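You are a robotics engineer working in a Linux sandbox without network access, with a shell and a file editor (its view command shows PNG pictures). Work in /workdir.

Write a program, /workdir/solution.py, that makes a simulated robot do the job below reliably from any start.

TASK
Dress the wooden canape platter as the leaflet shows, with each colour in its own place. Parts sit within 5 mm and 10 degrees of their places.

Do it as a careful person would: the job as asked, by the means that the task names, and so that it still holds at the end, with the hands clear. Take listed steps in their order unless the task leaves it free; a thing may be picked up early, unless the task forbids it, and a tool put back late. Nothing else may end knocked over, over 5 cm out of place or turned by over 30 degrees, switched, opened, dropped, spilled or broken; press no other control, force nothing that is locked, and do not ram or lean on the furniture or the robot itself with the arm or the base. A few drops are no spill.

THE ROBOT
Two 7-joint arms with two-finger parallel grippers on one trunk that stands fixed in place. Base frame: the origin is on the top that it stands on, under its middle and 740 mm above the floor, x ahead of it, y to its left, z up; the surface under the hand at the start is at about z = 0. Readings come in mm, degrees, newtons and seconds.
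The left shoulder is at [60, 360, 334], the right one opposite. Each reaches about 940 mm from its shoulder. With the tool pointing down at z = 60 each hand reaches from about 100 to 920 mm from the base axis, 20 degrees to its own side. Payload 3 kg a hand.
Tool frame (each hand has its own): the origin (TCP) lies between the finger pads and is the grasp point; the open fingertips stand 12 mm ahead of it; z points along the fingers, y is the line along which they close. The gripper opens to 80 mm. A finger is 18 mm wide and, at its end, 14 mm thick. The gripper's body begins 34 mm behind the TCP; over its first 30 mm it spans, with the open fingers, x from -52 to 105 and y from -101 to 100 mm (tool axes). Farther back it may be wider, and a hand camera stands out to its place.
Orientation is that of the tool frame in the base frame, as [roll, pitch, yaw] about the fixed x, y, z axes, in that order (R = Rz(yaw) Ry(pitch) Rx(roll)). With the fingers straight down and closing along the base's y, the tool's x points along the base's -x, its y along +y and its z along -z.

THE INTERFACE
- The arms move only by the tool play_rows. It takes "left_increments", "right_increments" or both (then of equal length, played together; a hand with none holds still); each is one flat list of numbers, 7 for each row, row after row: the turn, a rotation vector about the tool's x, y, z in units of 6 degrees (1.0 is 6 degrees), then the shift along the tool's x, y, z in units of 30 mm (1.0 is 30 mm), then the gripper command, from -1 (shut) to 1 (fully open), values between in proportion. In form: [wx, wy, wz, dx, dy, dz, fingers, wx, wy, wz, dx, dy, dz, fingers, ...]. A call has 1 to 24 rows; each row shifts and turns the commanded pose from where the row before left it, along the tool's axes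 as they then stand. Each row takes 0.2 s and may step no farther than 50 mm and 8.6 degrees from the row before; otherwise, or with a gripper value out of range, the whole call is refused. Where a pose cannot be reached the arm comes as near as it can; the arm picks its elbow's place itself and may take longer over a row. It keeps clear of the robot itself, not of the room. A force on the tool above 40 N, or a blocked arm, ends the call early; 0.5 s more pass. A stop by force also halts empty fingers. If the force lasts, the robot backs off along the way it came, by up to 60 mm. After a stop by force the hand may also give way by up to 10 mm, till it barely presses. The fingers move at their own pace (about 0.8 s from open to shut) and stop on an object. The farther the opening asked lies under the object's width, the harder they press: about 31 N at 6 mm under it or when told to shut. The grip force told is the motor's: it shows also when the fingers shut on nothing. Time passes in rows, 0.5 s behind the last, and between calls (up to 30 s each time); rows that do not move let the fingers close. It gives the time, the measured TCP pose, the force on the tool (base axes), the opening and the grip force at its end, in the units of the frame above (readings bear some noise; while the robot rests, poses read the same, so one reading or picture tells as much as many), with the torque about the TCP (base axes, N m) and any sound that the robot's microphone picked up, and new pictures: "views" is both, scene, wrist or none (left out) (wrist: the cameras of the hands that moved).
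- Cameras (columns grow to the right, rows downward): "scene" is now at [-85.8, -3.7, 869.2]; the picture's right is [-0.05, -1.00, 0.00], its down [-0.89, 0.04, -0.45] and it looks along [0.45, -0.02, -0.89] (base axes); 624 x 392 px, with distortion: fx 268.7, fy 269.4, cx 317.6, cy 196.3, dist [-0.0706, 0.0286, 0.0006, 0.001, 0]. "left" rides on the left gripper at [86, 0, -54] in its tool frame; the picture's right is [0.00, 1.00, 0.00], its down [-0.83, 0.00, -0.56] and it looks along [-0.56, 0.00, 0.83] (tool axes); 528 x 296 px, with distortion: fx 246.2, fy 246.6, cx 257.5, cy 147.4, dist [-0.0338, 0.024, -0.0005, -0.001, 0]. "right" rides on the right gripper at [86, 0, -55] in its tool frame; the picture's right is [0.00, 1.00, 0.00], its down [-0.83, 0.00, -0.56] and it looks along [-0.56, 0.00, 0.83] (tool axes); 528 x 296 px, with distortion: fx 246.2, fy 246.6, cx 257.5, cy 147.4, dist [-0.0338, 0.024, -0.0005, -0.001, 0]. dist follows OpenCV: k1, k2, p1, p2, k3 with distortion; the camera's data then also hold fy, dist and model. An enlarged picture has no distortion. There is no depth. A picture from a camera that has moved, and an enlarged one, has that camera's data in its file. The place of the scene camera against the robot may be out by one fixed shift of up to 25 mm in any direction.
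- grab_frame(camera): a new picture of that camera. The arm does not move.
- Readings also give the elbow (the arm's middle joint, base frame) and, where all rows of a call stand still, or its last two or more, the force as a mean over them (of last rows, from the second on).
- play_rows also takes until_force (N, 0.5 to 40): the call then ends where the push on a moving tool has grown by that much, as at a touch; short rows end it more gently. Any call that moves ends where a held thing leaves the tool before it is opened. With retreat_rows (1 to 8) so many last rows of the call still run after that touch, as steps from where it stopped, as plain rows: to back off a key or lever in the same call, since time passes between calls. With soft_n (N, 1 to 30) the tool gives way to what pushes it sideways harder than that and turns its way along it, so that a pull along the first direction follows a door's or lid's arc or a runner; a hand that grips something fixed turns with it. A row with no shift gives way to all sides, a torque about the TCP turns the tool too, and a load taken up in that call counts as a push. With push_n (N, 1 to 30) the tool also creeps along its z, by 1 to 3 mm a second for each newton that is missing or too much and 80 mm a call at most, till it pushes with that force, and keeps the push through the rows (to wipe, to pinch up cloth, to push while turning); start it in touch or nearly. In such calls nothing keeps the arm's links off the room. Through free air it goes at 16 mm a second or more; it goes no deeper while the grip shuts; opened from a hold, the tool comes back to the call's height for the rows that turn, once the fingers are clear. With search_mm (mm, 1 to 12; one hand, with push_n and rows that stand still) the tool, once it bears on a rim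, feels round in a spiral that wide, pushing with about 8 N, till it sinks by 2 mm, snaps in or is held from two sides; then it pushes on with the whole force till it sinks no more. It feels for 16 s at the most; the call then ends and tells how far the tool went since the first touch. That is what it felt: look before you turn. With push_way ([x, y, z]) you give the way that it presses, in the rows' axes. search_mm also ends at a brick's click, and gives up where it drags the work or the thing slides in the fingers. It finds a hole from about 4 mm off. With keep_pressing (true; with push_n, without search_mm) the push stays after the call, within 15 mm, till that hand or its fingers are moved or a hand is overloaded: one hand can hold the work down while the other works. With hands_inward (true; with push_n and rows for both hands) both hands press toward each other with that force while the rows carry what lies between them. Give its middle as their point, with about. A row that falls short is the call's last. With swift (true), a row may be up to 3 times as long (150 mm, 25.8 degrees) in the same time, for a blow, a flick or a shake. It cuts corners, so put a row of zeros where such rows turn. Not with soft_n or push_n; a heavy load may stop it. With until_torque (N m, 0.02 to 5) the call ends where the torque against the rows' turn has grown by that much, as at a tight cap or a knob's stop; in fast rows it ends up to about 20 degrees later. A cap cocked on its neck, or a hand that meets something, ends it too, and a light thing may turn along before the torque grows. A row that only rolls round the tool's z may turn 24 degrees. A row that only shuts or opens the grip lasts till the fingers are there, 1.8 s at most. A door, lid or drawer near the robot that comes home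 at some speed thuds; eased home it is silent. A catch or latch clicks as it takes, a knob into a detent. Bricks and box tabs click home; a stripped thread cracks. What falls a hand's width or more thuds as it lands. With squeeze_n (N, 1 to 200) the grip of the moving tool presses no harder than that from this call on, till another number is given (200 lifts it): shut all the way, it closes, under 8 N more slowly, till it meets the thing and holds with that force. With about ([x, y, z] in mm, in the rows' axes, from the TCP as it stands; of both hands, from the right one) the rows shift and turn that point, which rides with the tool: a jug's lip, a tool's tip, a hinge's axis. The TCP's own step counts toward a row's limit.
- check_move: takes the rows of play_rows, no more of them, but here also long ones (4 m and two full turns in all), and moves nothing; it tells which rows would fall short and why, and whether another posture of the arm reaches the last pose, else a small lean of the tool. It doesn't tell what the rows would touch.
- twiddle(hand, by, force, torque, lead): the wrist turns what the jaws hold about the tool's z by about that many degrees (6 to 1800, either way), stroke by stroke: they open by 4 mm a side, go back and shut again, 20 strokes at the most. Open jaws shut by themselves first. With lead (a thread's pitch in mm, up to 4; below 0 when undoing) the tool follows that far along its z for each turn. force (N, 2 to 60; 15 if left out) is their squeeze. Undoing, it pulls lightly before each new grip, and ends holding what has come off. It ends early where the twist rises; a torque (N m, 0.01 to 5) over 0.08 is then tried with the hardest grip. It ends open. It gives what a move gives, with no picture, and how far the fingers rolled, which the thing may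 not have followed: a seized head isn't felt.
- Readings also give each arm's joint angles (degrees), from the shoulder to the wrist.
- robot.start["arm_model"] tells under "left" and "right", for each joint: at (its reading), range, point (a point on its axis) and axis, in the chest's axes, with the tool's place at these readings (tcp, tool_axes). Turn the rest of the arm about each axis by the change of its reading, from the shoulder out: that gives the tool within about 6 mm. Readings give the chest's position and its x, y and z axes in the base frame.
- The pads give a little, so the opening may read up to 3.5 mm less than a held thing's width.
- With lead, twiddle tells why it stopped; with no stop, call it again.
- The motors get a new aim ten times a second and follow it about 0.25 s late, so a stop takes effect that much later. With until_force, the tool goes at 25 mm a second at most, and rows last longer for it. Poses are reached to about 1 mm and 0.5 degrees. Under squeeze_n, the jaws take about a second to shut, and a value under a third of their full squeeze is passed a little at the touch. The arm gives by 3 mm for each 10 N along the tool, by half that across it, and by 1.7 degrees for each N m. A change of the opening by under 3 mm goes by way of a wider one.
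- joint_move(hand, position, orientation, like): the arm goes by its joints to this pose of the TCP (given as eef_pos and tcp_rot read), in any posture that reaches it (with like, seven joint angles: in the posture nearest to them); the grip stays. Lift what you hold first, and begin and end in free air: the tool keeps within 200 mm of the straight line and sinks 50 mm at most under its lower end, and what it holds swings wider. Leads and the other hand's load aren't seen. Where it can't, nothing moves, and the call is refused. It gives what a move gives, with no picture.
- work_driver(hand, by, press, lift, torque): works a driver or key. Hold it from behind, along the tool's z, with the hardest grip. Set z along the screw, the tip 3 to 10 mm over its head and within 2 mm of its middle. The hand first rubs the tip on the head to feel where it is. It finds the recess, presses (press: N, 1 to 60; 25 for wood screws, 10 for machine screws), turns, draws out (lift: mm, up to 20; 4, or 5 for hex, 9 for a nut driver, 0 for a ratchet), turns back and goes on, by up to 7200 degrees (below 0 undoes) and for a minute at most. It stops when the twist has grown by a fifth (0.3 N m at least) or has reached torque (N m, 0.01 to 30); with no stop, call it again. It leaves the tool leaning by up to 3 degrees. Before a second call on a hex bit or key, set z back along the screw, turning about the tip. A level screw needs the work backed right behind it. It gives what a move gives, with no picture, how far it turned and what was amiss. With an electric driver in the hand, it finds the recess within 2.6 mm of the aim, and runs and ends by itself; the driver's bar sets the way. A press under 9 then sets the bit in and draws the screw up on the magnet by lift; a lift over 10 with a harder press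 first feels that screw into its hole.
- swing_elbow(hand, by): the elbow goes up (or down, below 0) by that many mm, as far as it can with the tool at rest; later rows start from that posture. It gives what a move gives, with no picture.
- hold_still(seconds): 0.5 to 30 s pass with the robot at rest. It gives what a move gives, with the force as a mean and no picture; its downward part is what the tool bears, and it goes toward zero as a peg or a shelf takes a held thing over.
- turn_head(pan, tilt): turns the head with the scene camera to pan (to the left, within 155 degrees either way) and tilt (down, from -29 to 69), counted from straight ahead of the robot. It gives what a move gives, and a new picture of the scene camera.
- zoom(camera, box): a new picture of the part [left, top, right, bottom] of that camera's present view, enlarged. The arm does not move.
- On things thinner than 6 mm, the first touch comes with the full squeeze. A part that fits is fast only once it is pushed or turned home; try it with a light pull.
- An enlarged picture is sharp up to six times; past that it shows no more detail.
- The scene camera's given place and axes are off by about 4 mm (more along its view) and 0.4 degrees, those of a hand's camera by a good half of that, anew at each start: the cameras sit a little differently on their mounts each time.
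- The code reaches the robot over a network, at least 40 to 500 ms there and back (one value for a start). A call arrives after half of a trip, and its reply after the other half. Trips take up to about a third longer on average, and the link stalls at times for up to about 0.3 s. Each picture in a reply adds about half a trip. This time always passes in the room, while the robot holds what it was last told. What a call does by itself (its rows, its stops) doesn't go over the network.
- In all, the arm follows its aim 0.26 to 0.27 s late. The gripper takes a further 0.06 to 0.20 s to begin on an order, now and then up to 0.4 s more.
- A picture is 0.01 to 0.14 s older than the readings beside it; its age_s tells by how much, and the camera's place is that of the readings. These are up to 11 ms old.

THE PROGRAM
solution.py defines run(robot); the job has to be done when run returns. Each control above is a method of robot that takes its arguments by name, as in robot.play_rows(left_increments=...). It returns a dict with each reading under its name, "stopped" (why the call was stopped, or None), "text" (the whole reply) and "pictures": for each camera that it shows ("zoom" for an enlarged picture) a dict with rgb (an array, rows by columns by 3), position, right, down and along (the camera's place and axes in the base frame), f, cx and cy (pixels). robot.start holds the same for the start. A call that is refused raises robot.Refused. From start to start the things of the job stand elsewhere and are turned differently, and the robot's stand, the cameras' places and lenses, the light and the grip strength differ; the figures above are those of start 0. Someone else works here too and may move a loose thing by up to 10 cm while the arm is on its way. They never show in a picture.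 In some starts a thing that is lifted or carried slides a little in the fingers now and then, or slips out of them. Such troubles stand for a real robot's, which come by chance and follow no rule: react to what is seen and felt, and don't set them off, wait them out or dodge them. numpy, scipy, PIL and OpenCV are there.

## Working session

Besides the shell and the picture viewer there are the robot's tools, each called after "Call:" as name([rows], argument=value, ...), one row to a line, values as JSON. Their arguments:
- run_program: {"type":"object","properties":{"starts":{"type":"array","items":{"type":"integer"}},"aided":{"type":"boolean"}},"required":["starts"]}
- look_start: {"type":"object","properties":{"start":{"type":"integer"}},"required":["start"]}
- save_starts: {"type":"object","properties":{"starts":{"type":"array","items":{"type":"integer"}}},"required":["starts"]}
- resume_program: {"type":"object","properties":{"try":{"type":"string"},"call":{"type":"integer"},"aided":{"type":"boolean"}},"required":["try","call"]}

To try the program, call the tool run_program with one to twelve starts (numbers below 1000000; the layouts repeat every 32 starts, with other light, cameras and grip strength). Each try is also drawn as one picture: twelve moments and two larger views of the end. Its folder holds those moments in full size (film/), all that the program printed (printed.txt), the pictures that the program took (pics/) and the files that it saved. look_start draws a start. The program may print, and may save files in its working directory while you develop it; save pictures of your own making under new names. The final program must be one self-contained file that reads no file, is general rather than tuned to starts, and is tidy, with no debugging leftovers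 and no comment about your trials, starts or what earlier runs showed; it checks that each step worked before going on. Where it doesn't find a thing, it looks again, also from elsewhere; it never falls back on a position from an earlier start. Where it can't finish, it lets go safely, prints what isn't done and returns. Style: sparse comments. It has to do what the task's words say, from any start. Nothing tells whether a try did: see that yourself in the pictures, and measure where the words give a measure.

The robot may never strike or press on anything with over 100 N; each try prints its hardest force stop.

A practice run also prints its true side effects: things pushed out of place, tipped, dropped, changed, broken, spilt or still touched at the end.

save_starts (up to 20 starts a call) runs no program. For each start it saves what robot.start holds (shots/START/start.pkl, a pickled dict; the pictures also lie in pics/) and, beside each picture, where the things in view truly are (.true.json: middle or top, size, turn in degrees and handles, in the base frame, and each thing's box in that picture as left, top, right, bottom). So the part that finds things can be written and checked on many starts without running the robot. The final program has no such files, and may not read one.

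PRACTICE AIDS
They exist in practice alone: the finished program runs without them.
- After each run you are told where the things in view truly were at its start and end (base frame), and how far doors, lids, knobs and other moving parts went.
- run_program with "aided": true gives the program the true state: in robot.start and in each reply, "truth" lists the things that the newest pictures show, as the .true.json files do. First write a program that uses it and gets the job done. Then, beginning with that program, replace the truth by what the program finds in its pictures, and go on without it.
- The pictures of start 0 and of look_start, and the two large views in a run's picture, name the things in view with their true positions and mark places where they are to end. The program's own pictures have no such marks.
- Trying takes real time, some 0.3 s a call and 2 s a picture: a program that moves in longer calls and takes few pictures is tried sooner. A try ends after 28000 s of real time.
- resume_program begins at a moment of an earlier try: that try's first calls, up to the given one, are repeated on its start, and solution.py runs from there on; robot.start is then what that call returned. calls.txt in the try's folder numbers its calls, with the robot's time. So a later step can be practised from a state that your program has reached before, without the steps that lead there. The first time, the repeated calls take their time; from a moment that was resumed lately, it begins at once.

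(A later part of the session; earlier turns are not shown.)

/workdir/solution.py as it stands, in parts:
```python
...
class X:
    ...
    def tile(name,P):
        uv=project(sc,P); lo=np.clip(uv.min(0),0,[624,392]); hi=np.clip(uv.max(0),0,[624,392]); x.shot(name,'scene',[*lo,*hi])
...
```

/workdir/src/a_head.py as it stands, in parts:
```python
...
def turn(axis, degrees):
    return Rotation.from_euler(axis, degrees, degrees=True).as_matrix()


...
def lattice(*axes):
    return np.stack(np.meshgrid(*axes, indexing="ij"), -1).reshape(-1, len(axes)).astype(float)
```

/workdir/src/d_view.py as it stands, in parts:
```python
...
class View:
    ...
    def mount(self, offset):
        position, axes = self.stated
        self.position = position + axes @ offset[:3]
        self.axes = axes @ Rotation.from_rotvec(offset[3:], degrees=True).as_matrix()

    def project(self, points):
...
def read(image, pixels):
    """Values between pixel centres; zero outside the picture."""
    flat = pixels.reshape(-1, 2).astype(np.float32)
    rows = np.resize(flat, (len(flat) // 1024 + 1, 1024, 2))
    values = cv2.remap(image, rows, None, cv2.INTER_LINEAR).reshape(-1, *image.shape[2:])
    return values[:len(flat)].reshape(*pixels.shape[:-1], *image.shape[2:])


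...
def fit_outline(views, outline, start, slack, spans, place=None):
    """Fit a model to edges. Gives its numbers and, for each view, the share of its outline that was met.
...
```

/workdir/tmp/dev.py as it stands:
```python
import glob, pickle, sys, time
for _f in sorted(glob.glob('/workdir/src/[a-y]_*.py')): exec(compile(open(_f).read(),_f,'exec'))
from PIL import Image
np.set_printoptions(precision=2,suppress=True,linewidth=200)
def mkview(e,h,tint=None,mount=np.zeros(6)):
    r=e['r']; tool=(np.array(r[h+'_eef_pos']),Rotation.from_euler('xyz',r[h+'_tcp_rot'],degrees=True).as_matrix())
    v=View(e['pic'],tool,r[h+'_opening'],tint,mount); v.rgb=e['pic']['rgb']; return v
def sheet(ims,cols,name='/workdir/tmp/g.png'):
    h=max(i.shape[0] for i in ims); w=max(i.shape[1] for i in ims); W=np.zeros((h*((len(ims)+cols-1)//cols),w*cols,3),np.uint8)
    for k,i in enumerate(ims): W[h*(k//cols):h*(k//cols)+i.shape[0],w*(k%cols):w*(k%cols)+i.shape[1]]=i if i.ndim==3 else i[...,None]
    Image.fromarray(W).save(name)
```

View /workdir/tmp/g.png

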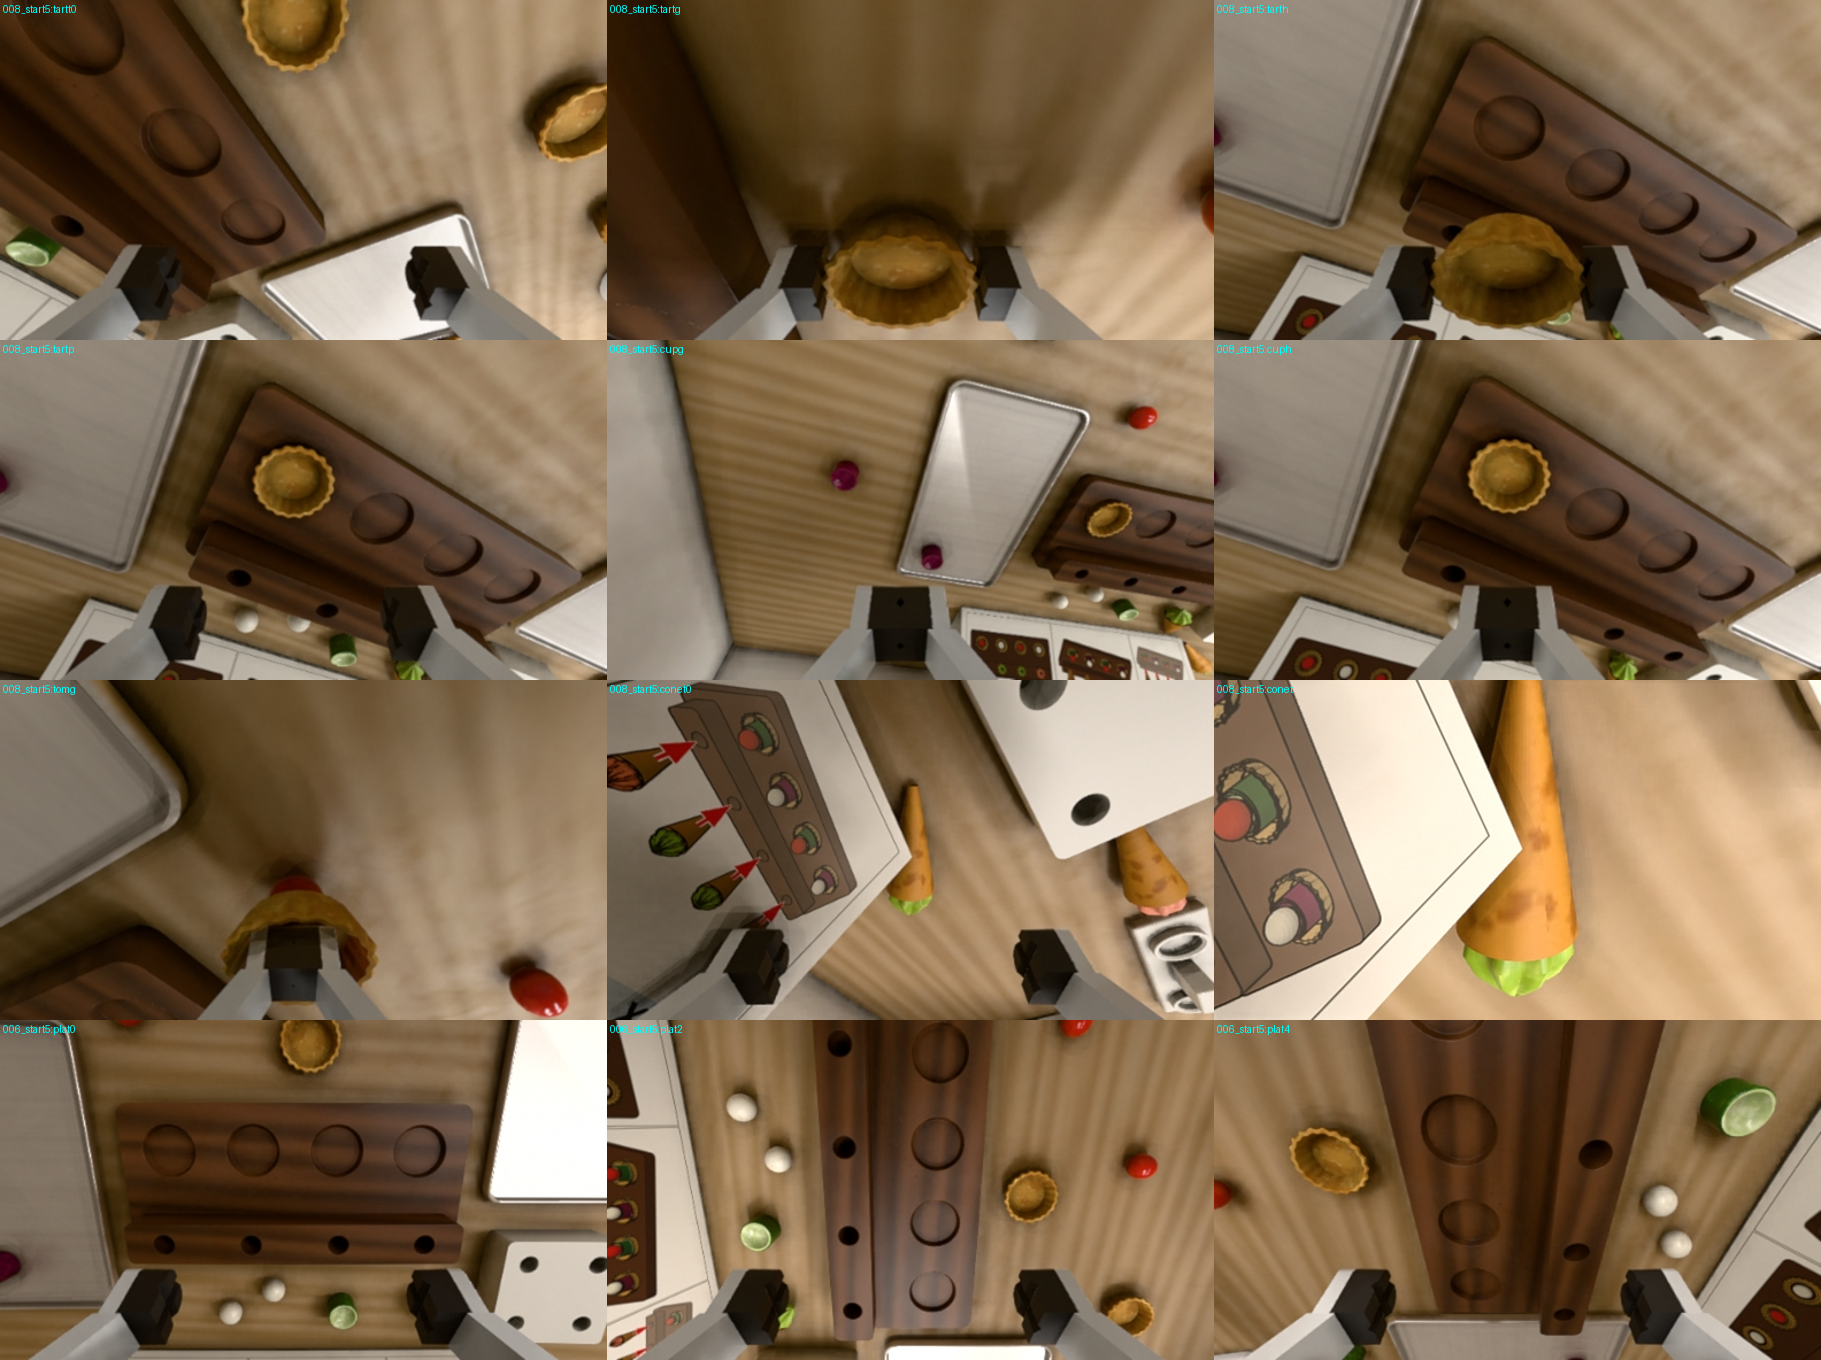

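```bash
cd /workdir; cat > tmp/t.py <<'E'
exec(open('/workdir/tmp/dev.py').read())
ims=[]
for s in range(6):
    st=pickle.load(open(f'shots/{s}/start.pkl','rb'))
    for h in ('left','right'):
        v=mkview(dict(pic=st['pictures'][h],r=st),h)
        print(s,h,(v.position-v.tool[0])@v.tool[1], v.axes[:,2]@v.tool[1], v.focal, v.middle, st[h+'_opening'])
o=pickle.load(open('runs/006_start5/out.pkl','rb'))
for k in ('plat2','plat4'):
  v=mkview(o[k],'left',mount=np.array([0.33,2.29,6.41,-0.18,0.17,-0.04]))
  for (u0,sg) in ((60,-1),(330,1)):
    im=cv2.resize(v.rgb[195:296,u0:u0+130],None,fx=7,fy=7,interpolation=cv2.INTER_CUBIC)
    im=(255*(im/255.)**0.6).astype(np.uint8)
    P=lattice([-9,9],[sg*40,sg*54.5],[-6,12])@v.tool[1].T+v.tool[0]
    for p in v.project(P): cv2.circle(im,(int((p[0]-u0+.5)*7),int((p[1]-195+.5)*7)),3,(255,0,0),-1)
    ims.append(im)
sheet(ims,2)
E
python tmp/t.py
```

```text
0 left [ 85.7   0.9 -54.3] [-0.56 -0.    0.83] [246.2 246.6] [257.5 147.4] 80.0
0 right [ 85.3  -0.3 -54. ] [-0.56 -0.    0.83] [246.2 246.6] [257.5 147.4] 80.0
1 left [ 86.2   0.3 -54.6] [-0.56  0.    0.83] [246.2 246.6] [257.5 147.4] 79.8
1 right [ 85.    0.1 -54.1] [-0.56  0.    0.83] [246.2 246.6] [257.5 147.4] 80.0
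2 left [ 85.    0.3 -54.5] [-0.56  0.    0.83] [246.2 246.6] [257.5 147.4] 79.8
2 right [ 85.7  -0.4 -54.1] [-0.56  0.    0.83] [246.2 246.6] [257.5 147.4] 79.9
3 left [ 86.   -0.6 -54.3] [-0.56 -0.    0.83] [246.2 246.6] [257.5 147.4] 79.9
3 right [ 86.    0.5 -54.2] [-0.56 -0.    0.83] [246.2 246.6] [257.5 147.4] 80.2
4 left [ 85.   -1.  -54.6] [-0.56  0.    0.83] [246.2 246.6] [257.5 147.4] 79.9
4 right [ 86.   -0.2 -54.1] [-0.56  0.    0.83] [246.2 246.6] [257.5 147.4] 80.0
5 left [ 85.8   0.7 -54.5] [-0.56 -0.    0.83] [246.2 246.6] [257.5 147.4] 79.9
5 right [ 85.3   0.  -54.2] [-0.56 -0.    0.83] [246.2 246.6] [257.5 147.4] 80.2
```

View /workdir/tmp/g.png

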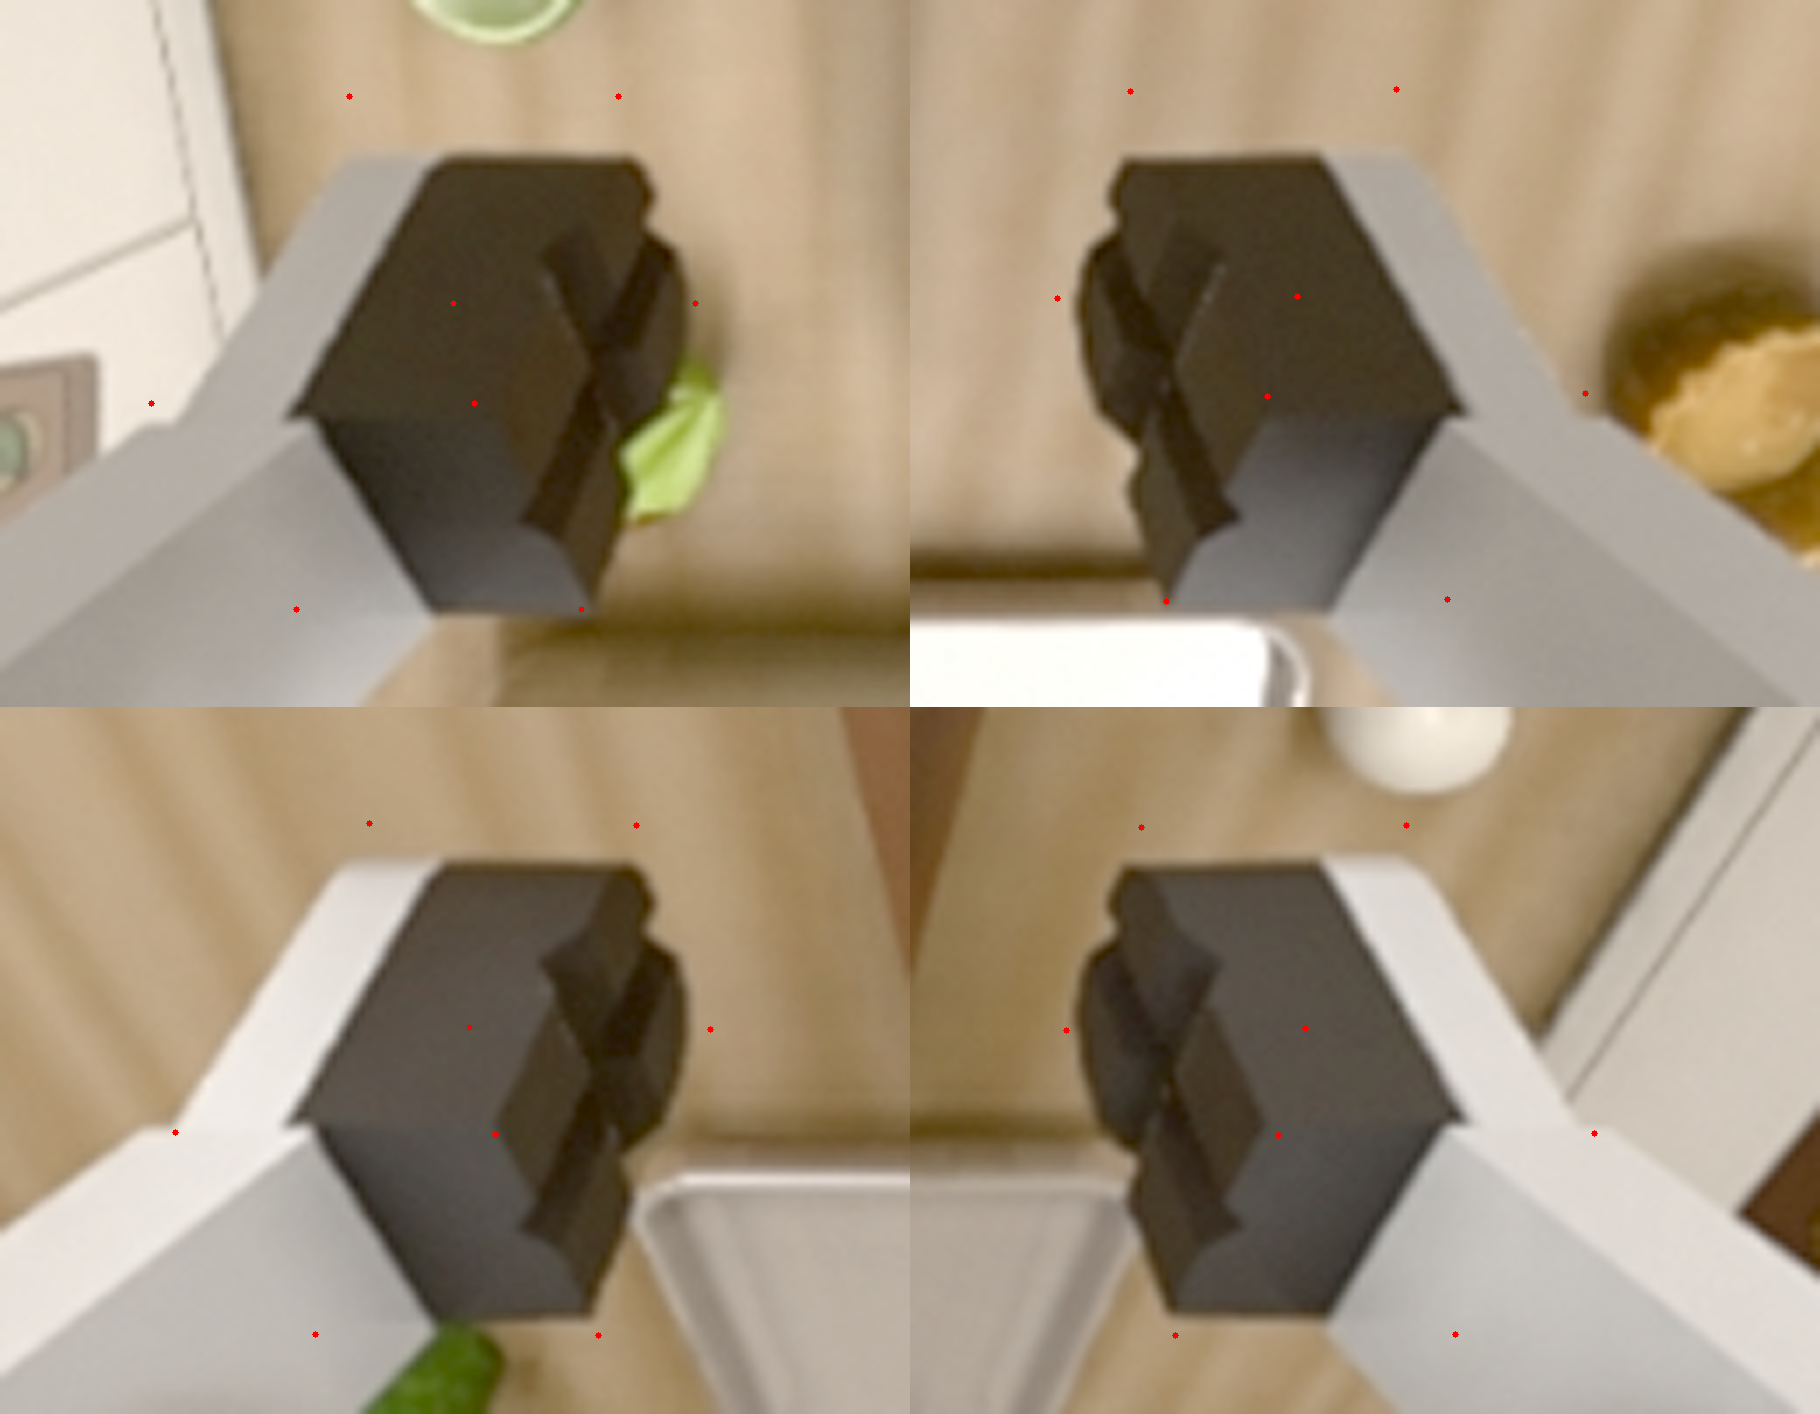

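```bash
cd /workdir; cat > src/b_things.py <<'E'


# ---------------------------------------------------------------- the things

ALONG = (-108, -36, 36, 108)
RECESS, HOLE, DECK, RIDGE = -30, 44, 20, 48


def on_platter(platter, local):
    """Points given along the platter, toward its ridge and up, in the base frame; platter is (x, y, yaw)."""
    return np.asarray(local, float) @ turn("z", platter[2]).T + [platter[0], platter[1], 0]


def ring(count):
    angles = np.arange(count) * 2 * np.pi / count
    return np.c_[np.cos(angles), np.sin(angles), np.zeros(count)]
E
cat > src/e_find.py <<'E'


# ---------------------------------------------------------------- finding things

def platter_outline(platter, view):
    """The ridge's holes and those upper edges that stand out against the table."""
    R = turn("z", platter[2])
    eye = (view.position - [platter[0], platter[1], 0]) @ R
    rim = ring(10)
    points = [[u, HOLE, RIDGE] + 8.3 * rim for u in ALONG]
    outward = [rim] * 4
    shown = [np.ones(10)] * 4
    ridge_hides_back = (eye[1] - 62) * (RIDGE - DECK) < -8 * (eye[2] - RIDGE)
    edges = [((-135, -70, DECK), (135, -70, DECK), 16, (0, -1, 0), True),
             ((-135, 70, DECK), (135, 70, DECK), 12, (0, 1, 0), not ridge_hides_back),
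             ((-125, 62, RIDGE), (125, 62, RIDGE), 12, (0, 1, 0), ridge_hides_back)]
    edges += [((150 * s, -55, DECK), (150 * s, 10, DECK), 8, (s, 0, 0), True) for s in (-1, 1)]
    for first, last, count, normal, free in edges:
        points.append(np.linspace(first, last, count))
        outward.append(np.tile(normal, (count, 1)))
        shown.append(np.full(count, free and (eye - first) @ normal < 10))
    points, outward = on_platter(platter, np.vstack(points)), np.vstack(outward) @ R.T
    return [(points, np.cross(UP, outward) * np.concatenate(shown)[:, None], points - outward, None)]
E
cat > tmp/t.py <<'E'
exec(open('/workdir/tmp/dev.py').read())
o=pickle.load(open('runs/006_start5/out.pkl','rb'))
print([t for t in o['plat0']['truth'] if 'platter' in t['name']])
for mode in (0,1,2):
    V=[mkview(o[f'plat{k}'],'left') for k in range(6)]
    for v in V:
        if mode==0: print((v.position-v.tool[0])@v.tool[1], Rotation.from_matrix(v.tool[1].T@v.axes).as_euler('xyz',degrees=True))
        if mode>=1:
            p=v.tool[0]+v.tool[1]@[85.6,0,-54.3]
            if mode==2: p=(p+v.stated[0])/2
            v.stated=(p,v.stated[1])
    def place(x):
        for v in V: v.mount(x[3:])
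    t=time.time()
    x,share=fit_outline(V,lambda x,v:platter_outline(x[:3],v),np.r_[390,0,-90,np.zeros(6)],np.r_[20,20,5,3,3,5,.3,.3,.3],[10,5,2,2],place)
    print(mode,x,share,time.time()-t)
    for v in V:
        y,s=fit_outline([v],platter_outline,x[:3],np.r_[20,20,5],[2,2]); print('  ',y-x[:3],s)
ims=[]
for v in V:
    im=cv2.resize(v.rgb,None,fx=1.2,fy=1.2)
    for P,T,I,k in platter_outline(x[:3],v):
        for p,t in zip(v.project(P),T):
            if t.any(): cv2.circle(im,(int((p[0]+.5)*1.2),int((p[1]+.5)*1.2)),1,(0,255,255),-1)
    ims.append(im)
sheet(ims,3)
E
python tmp/t.py
```

```text
[{'name': 'canape platter', 'centre': [390.0, 0.0, 24.0], 'size': [300.0, 140.0, 48.0], 'yaw': -90.0, 'tilt': 0, 'foot_top_z': [0.0, 48.0]}]
[ 85.95   0.62 -54.28] [-34.15   0.15  90.11]
[ 86.78  -0.49 -54.27] [-34.25  -0.05  89.97]
[ 85.05   0.51 -54.92] [-34.2    0.09  90.13]
[ 85.51   0.8  -54.85] [-34.14  -0.08  89.96]
[ 86.5   -0.3  -54.45] [-34.21  -0.09  89.95]
[ 85.9    0.77 -54.32] [-34.14   0.06  90.13]
0 [389.64   0.68 -89.91   0.     1.96   5.65  -0.22   0.32  -0.18] [0.84 0.96 0.86 0.82 0.89 0.89] 0.9231810569763184
   [ 0.09 -0.22  0.06] [0.84]
   [-0.05  0.16 -0.02] [0.96]
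   [-0.07 -0.04  0.01] [0.86]
   [ 0.18  0.15 -0.06] [0.82]
   [0.03 0.01 0.01] [0.89]
   [-0.11 -0.21 -0.06] [0.89]
1 [390.02  -0.18 -89.92   0.28   2.19   5.31  -0.19   0.25  -0.19] [0.84 0.96 0.84 0.81 0.85 0.89] 0.9506056308746338
   [ 0.11 -0.04  0.08] [0.84]
   [ 0.04 -0.07 -0.02] [0.96]
   [0.05 0.1  0.02] [0.86]
   [-0.46  0.21 -0.07] [0.81]
   [-0.   -0.07 -0.01] [0.87]
   [-0.2  -0.27 -0.04] [0.89]
2 [389.83   0.25 -89.9    0.16   2.08   5.48  -0.21   0.28  -0.2 ] [0.84 0.96 0.86 0.83 0.89 0.89] 0.8747208118438721
   [ 0.1  -0.14  0.07] [0.84]
   [-0.01  0.04 -0.01] [0.96]
   [-0.01  0.02  0.02] [0.86]
   [-0.1   0.16 -0.07] [0.81]
   [ 0.01 -0.03 -0.  ] [0.89]
   [-0.15 -0.25 -0.04] [0.89]
```

View /workdir/tmp/g.png

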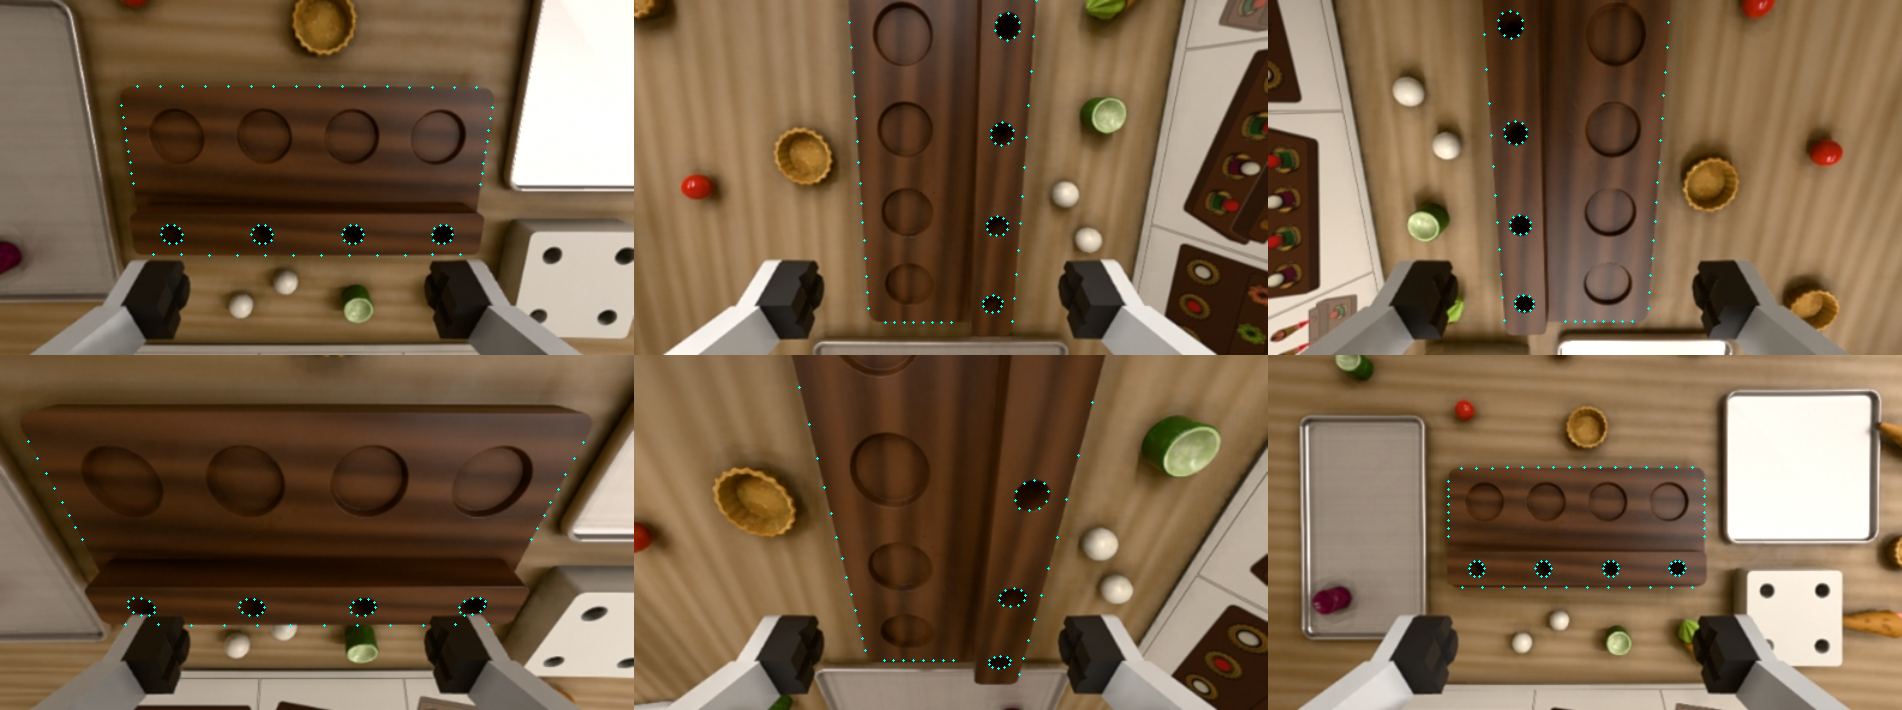

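```bash
cd /workdir; cat > tmp/t.py <<'E'
exec(open('/workdir/tmp/dev.py').read())
def pad_outline(view,opening,T=(8.0,7.8,8.75,-6.0)):
    out=[]
    ya,yb,xa,zb=T
    for s in (-1,1):
        a=np.linspace((xa,s*(opening/2+ya),-3.5),(xa,s*(opening/2+ya),7.5),10)
        b=np.linspace((-6,s*(opening/2+yb),zb),(6,s*(opening/2+yb),zb),10)
        P=np.vstack([a,b]); Tn=np.repeat([[0,0,1.],[1.,0,0]],10,0); I=P-[0,s,0]
        p,R=view.tool
        out.append((P@R.T+p,Tn@R.T,I@R.T+p,None))
    return out
def prep(e,h):
    v=mkview(e,h); p,R=v.tool; v.open[:]=1
    v.stated=(p+R@[85.6,0,-54.3],R@Rotation.from_euler('xyz',[-34.18,0,90],degrees=True).as_matrix()); v.mount(np.zeros(6)); v.op=e['r'][h+'_opening']; return v
o=pickle.load(open('runs/006_start5/out.pkl','rb'))
V=[prep(o[f'plat{k}'],'left') for k in range(6)]
def place(x):
    for v in V: v.mount(x[3:])
x,share=fit_outline(V,lambda x,v:platter_outline(x[:3],v),np.r_[390,0,-90,np.zeros(6)],np.r_[20,20,5,3,3,5,.3,.3,.3],[10,5,2,2],place)
print(x)
T,sh=fit_outline(V,lambda t,v:pad_outline(v,v.op,(t[0],t[1],8.75,-6)),np.r_[8,7.8],np.r_[5,5],[8,3,2]); print(T,sh)
T=(*T,8.75,-6)
res=[];ims=[]
for s in range(36):
    st=pickle.load(open(f'shots/{s}/start.pkl','rb'))
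    for h in ('left','right'):
        v=prep(dict(pic=st['pictures'][h],r=st),h)
        m,sh=fit_outline([v],lambda x,v:pad_outline(v,v.op,T),np.zeros(6),np.r_[3,3,5,.001,.001,.3],[14,8,3,2],v.mount)
        res.append(np.r_[m,sh])
        if s<8 or sh<0.9: print(s,h,m,sh)
        if s<6:
            im=cv2.resize(v.rgb[190:296,60:460],None,fx=1.5,fy=1.5)
            for P,_,_,_ in pad_outline(v,v.op,T):
                for p in v.project(P): cv2.circle(im,(int((p[0]-60+.5)*1.5),int((p[1]-190+.5)*1.5)),1,(255,0,0),-1)
            ims.append(im)
res=np.array(res); print(res.mean(0),res.std(0),np.abs(res).max(0))
sheet(ims,3)
for v in V:
    m,sh=fit_outline([v],lambda x,v:pad_outline(v,v.op,T),np.zeros(6),np.r_[3,3,5,.001,.001,.3],[14,8,3,2],v.mount)
    y,s=fit_outline([v],platter_outline,x[:3],np.r_[20,20,5],[4,2,2]); print(m,sh,y,s)
E
python tmp/t.py
```

```text
[390.13  -0.14 -89.77   0.08   2.21   5.3   -0.19   0.3   -0.29]
[9.19 8.41] [1. 1. 1. 1. 1. 1.]
0 left [ 1.01  2.71 -2.07 -0.   -0.   -0.2 ] [1.]
0 right [-1.1   1.45 -1.6  -0.   -0.   -0.01] [1.]
1 left [-1.81  1.7   3.14  0.   -0.   -0.19] [1.]
1 right [-1.35  1.27  0.08 -0.   -0.   -0.03] [1.]
2 left [-1.57  1.86  1.02 -0.   -0.   -0.03] [1.]
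2 right [ 0.52 -0.82 -0.21  0.    0.    0.02] [1.]
3 left [ 2.37 -0.07  1.61  0.    0.   -0.08] [1.]
3 right [ 0.63 -0.23  0.5   0.   -0.   -0.23] [1.]
4 left [ 4.2  -1.18 -4.68  0.    0.   -0.13] [1.]
4 right [ 1.21 -0.32  2.43  0.    0.   -0.09] [1.]
5 left [ 0.67  2.53  5.16 -0.   -0.   -0.06] [1.]
5 right [ 0.88  3.33  4.28 -0.    0.   -0.06] [1.]
6 left [-0.74  3.19 -1.91 -0.   -0.   -0.12] [1.]
6 right [-0.43 -0.65 -5.03 -0.   -0.   -0.09] [1.]
7 left [ 0.04  0.27  0.57  0.    0.   -0.01] [1.]
7 right [-1.82  0.18 -0.04 -0.   -0.   -0.04] [1.]
[ 0.28  0.87 -0.57 -0.    0.   -0.03  1.  ] [1.32 1.29 2.76 0.   0.   0.09 0.  ] [4.2  3.86 6.78 0.   0.   0.24 1.  ]
[ 0.65  2.53  5.18 -0.    0.   -0.05] [1.] [389.78  -1.42 -89.75] [0.86]
[ 0.75  2.54  5.17 -0.    0.   -0.01] [1.] [389.51   0.63 -90.23] [0.96]
[ 0.68  2.52  5.26 -0.   -0.   -0.04] [1.] [390.8   -0.62 -89.97] [0.86]
[ 0.69  2.55  5.2  -0.   -0.   -0.04] [1.] [389.06  -0.36 -90.12] [0.81]
[ 0.76  2.5   5.18 -0.    0.   -0.  ] [1.] [389.85   0.18 -90.25] [0.98]
[ 0.68  2.57  5.16 -0.    0.   -0.02] [1.] [389.21  -1.54 -89.96] [0.89]
```

View /workdir/tmp/g.png

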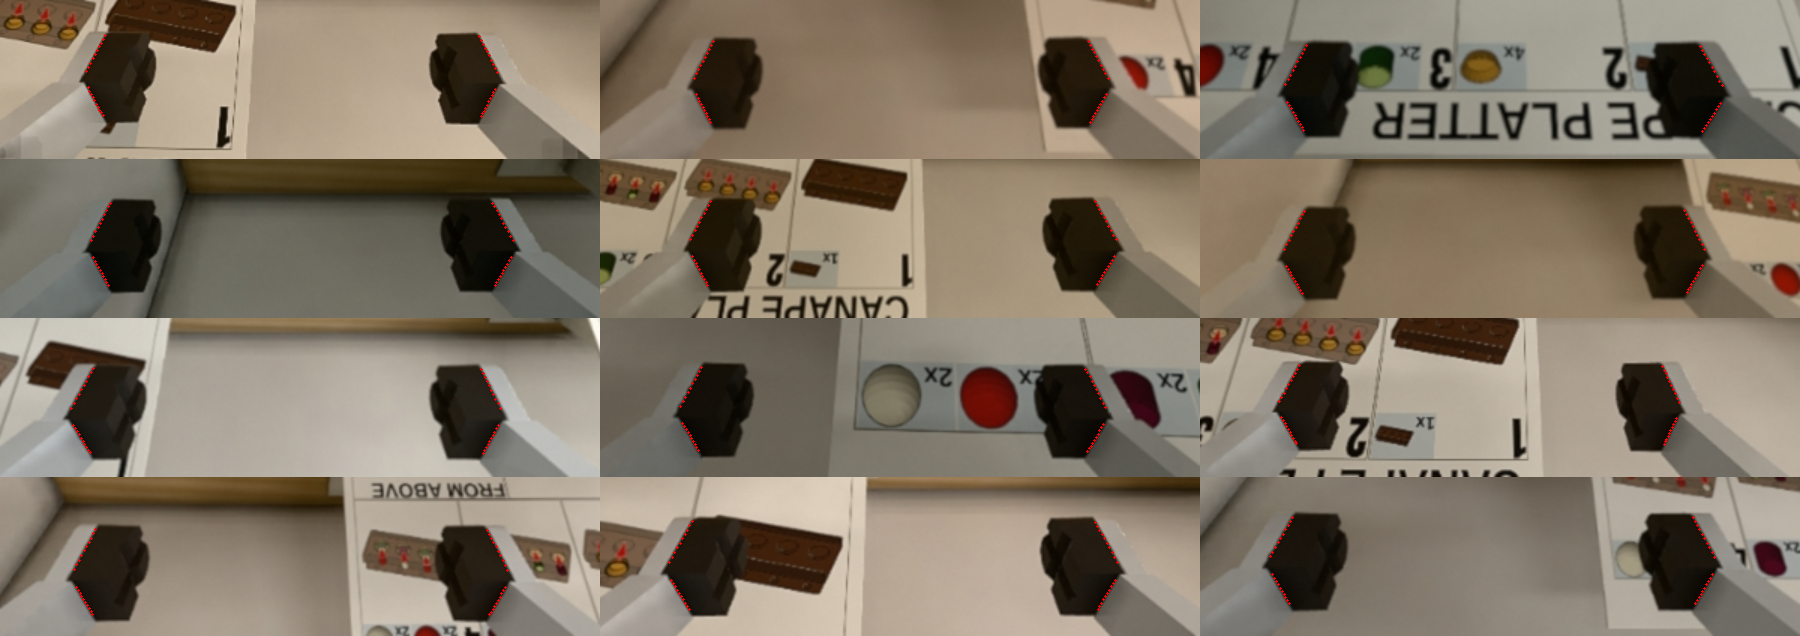

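```bash
cd /workdir; cat > tmp/t2.py <<'E'
exec(open('/workdir/tmp/t.py').read().split("o=pickle")[0])
V=[]
for s in range(36):
    st=pickle.load(open(f'shots/{s}/start.pkl','rb'))
    for h in ('left','right'):
        v0=mkview(dict(pic=st['pictures'][h],r=st),h)
        V.append(prep(dict(pic=st['pictures'][h],r=st),h)); V[-1].st=np.r_[(v0.position-v0.tool[0])@v0.tool[1],Rotation.from_matrix(v0.tool[1].T@v0.axes).as_euler('xyz',degrees=True),v0.focal,v0.middle]
S=np.array([v.st for v in V]); print(S.mean(0),S.std(0))
for T in ((9.19,8.41,8.75,-6),(8.9,9.2,8.75,-6),(8.6,9.2,8.75,-6),(8.9,8.9,8.75,-6)):
    res=np.array([fit_outline([v],lambda x,v:pad_outline(v,v.op,T),np.zeros(6),np.r_[3,3,5,.001,.001,.3],[14,8,3,2],v.mount)[0] for v in V])
    print(T,res.mean(0),res.std(0))
E
python tmp/t2.py
```

```text
[ 85.7    0.04 -54.26 -34.22   0.01  89.98 246.2  246.6  257.5  147.4 ] [0.5  0.48 0.23 0.05 0.07 0.05 0.   0.   0.   0.  ]
(9.19, 8.41, 8.75, -6) [ 0.28  0.87 -0.57 -0.    0.   -0.03] [1.32 1.29 2.76 0.   0.   0.09]
(8.9, 9.2, 8.75, -6) [ 0.28  1.67 -1.   -0.   -0.   -0.03] [1.34 1.29 2.79 0.   0.   0.09]
(8.6, 9.2, 8.75, -6) [ 0.28  2.05 -0.74 -0.   -0.   -0.03] [1.34 1.29 2.78 0.   0.   0.09]
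(8.9, 8.9, 8.75, -6) [ 0.28  1.51 -0.74 -0.    0.   -0.03] [1.33 1.29 2.77 0.   0.   0.09]
```

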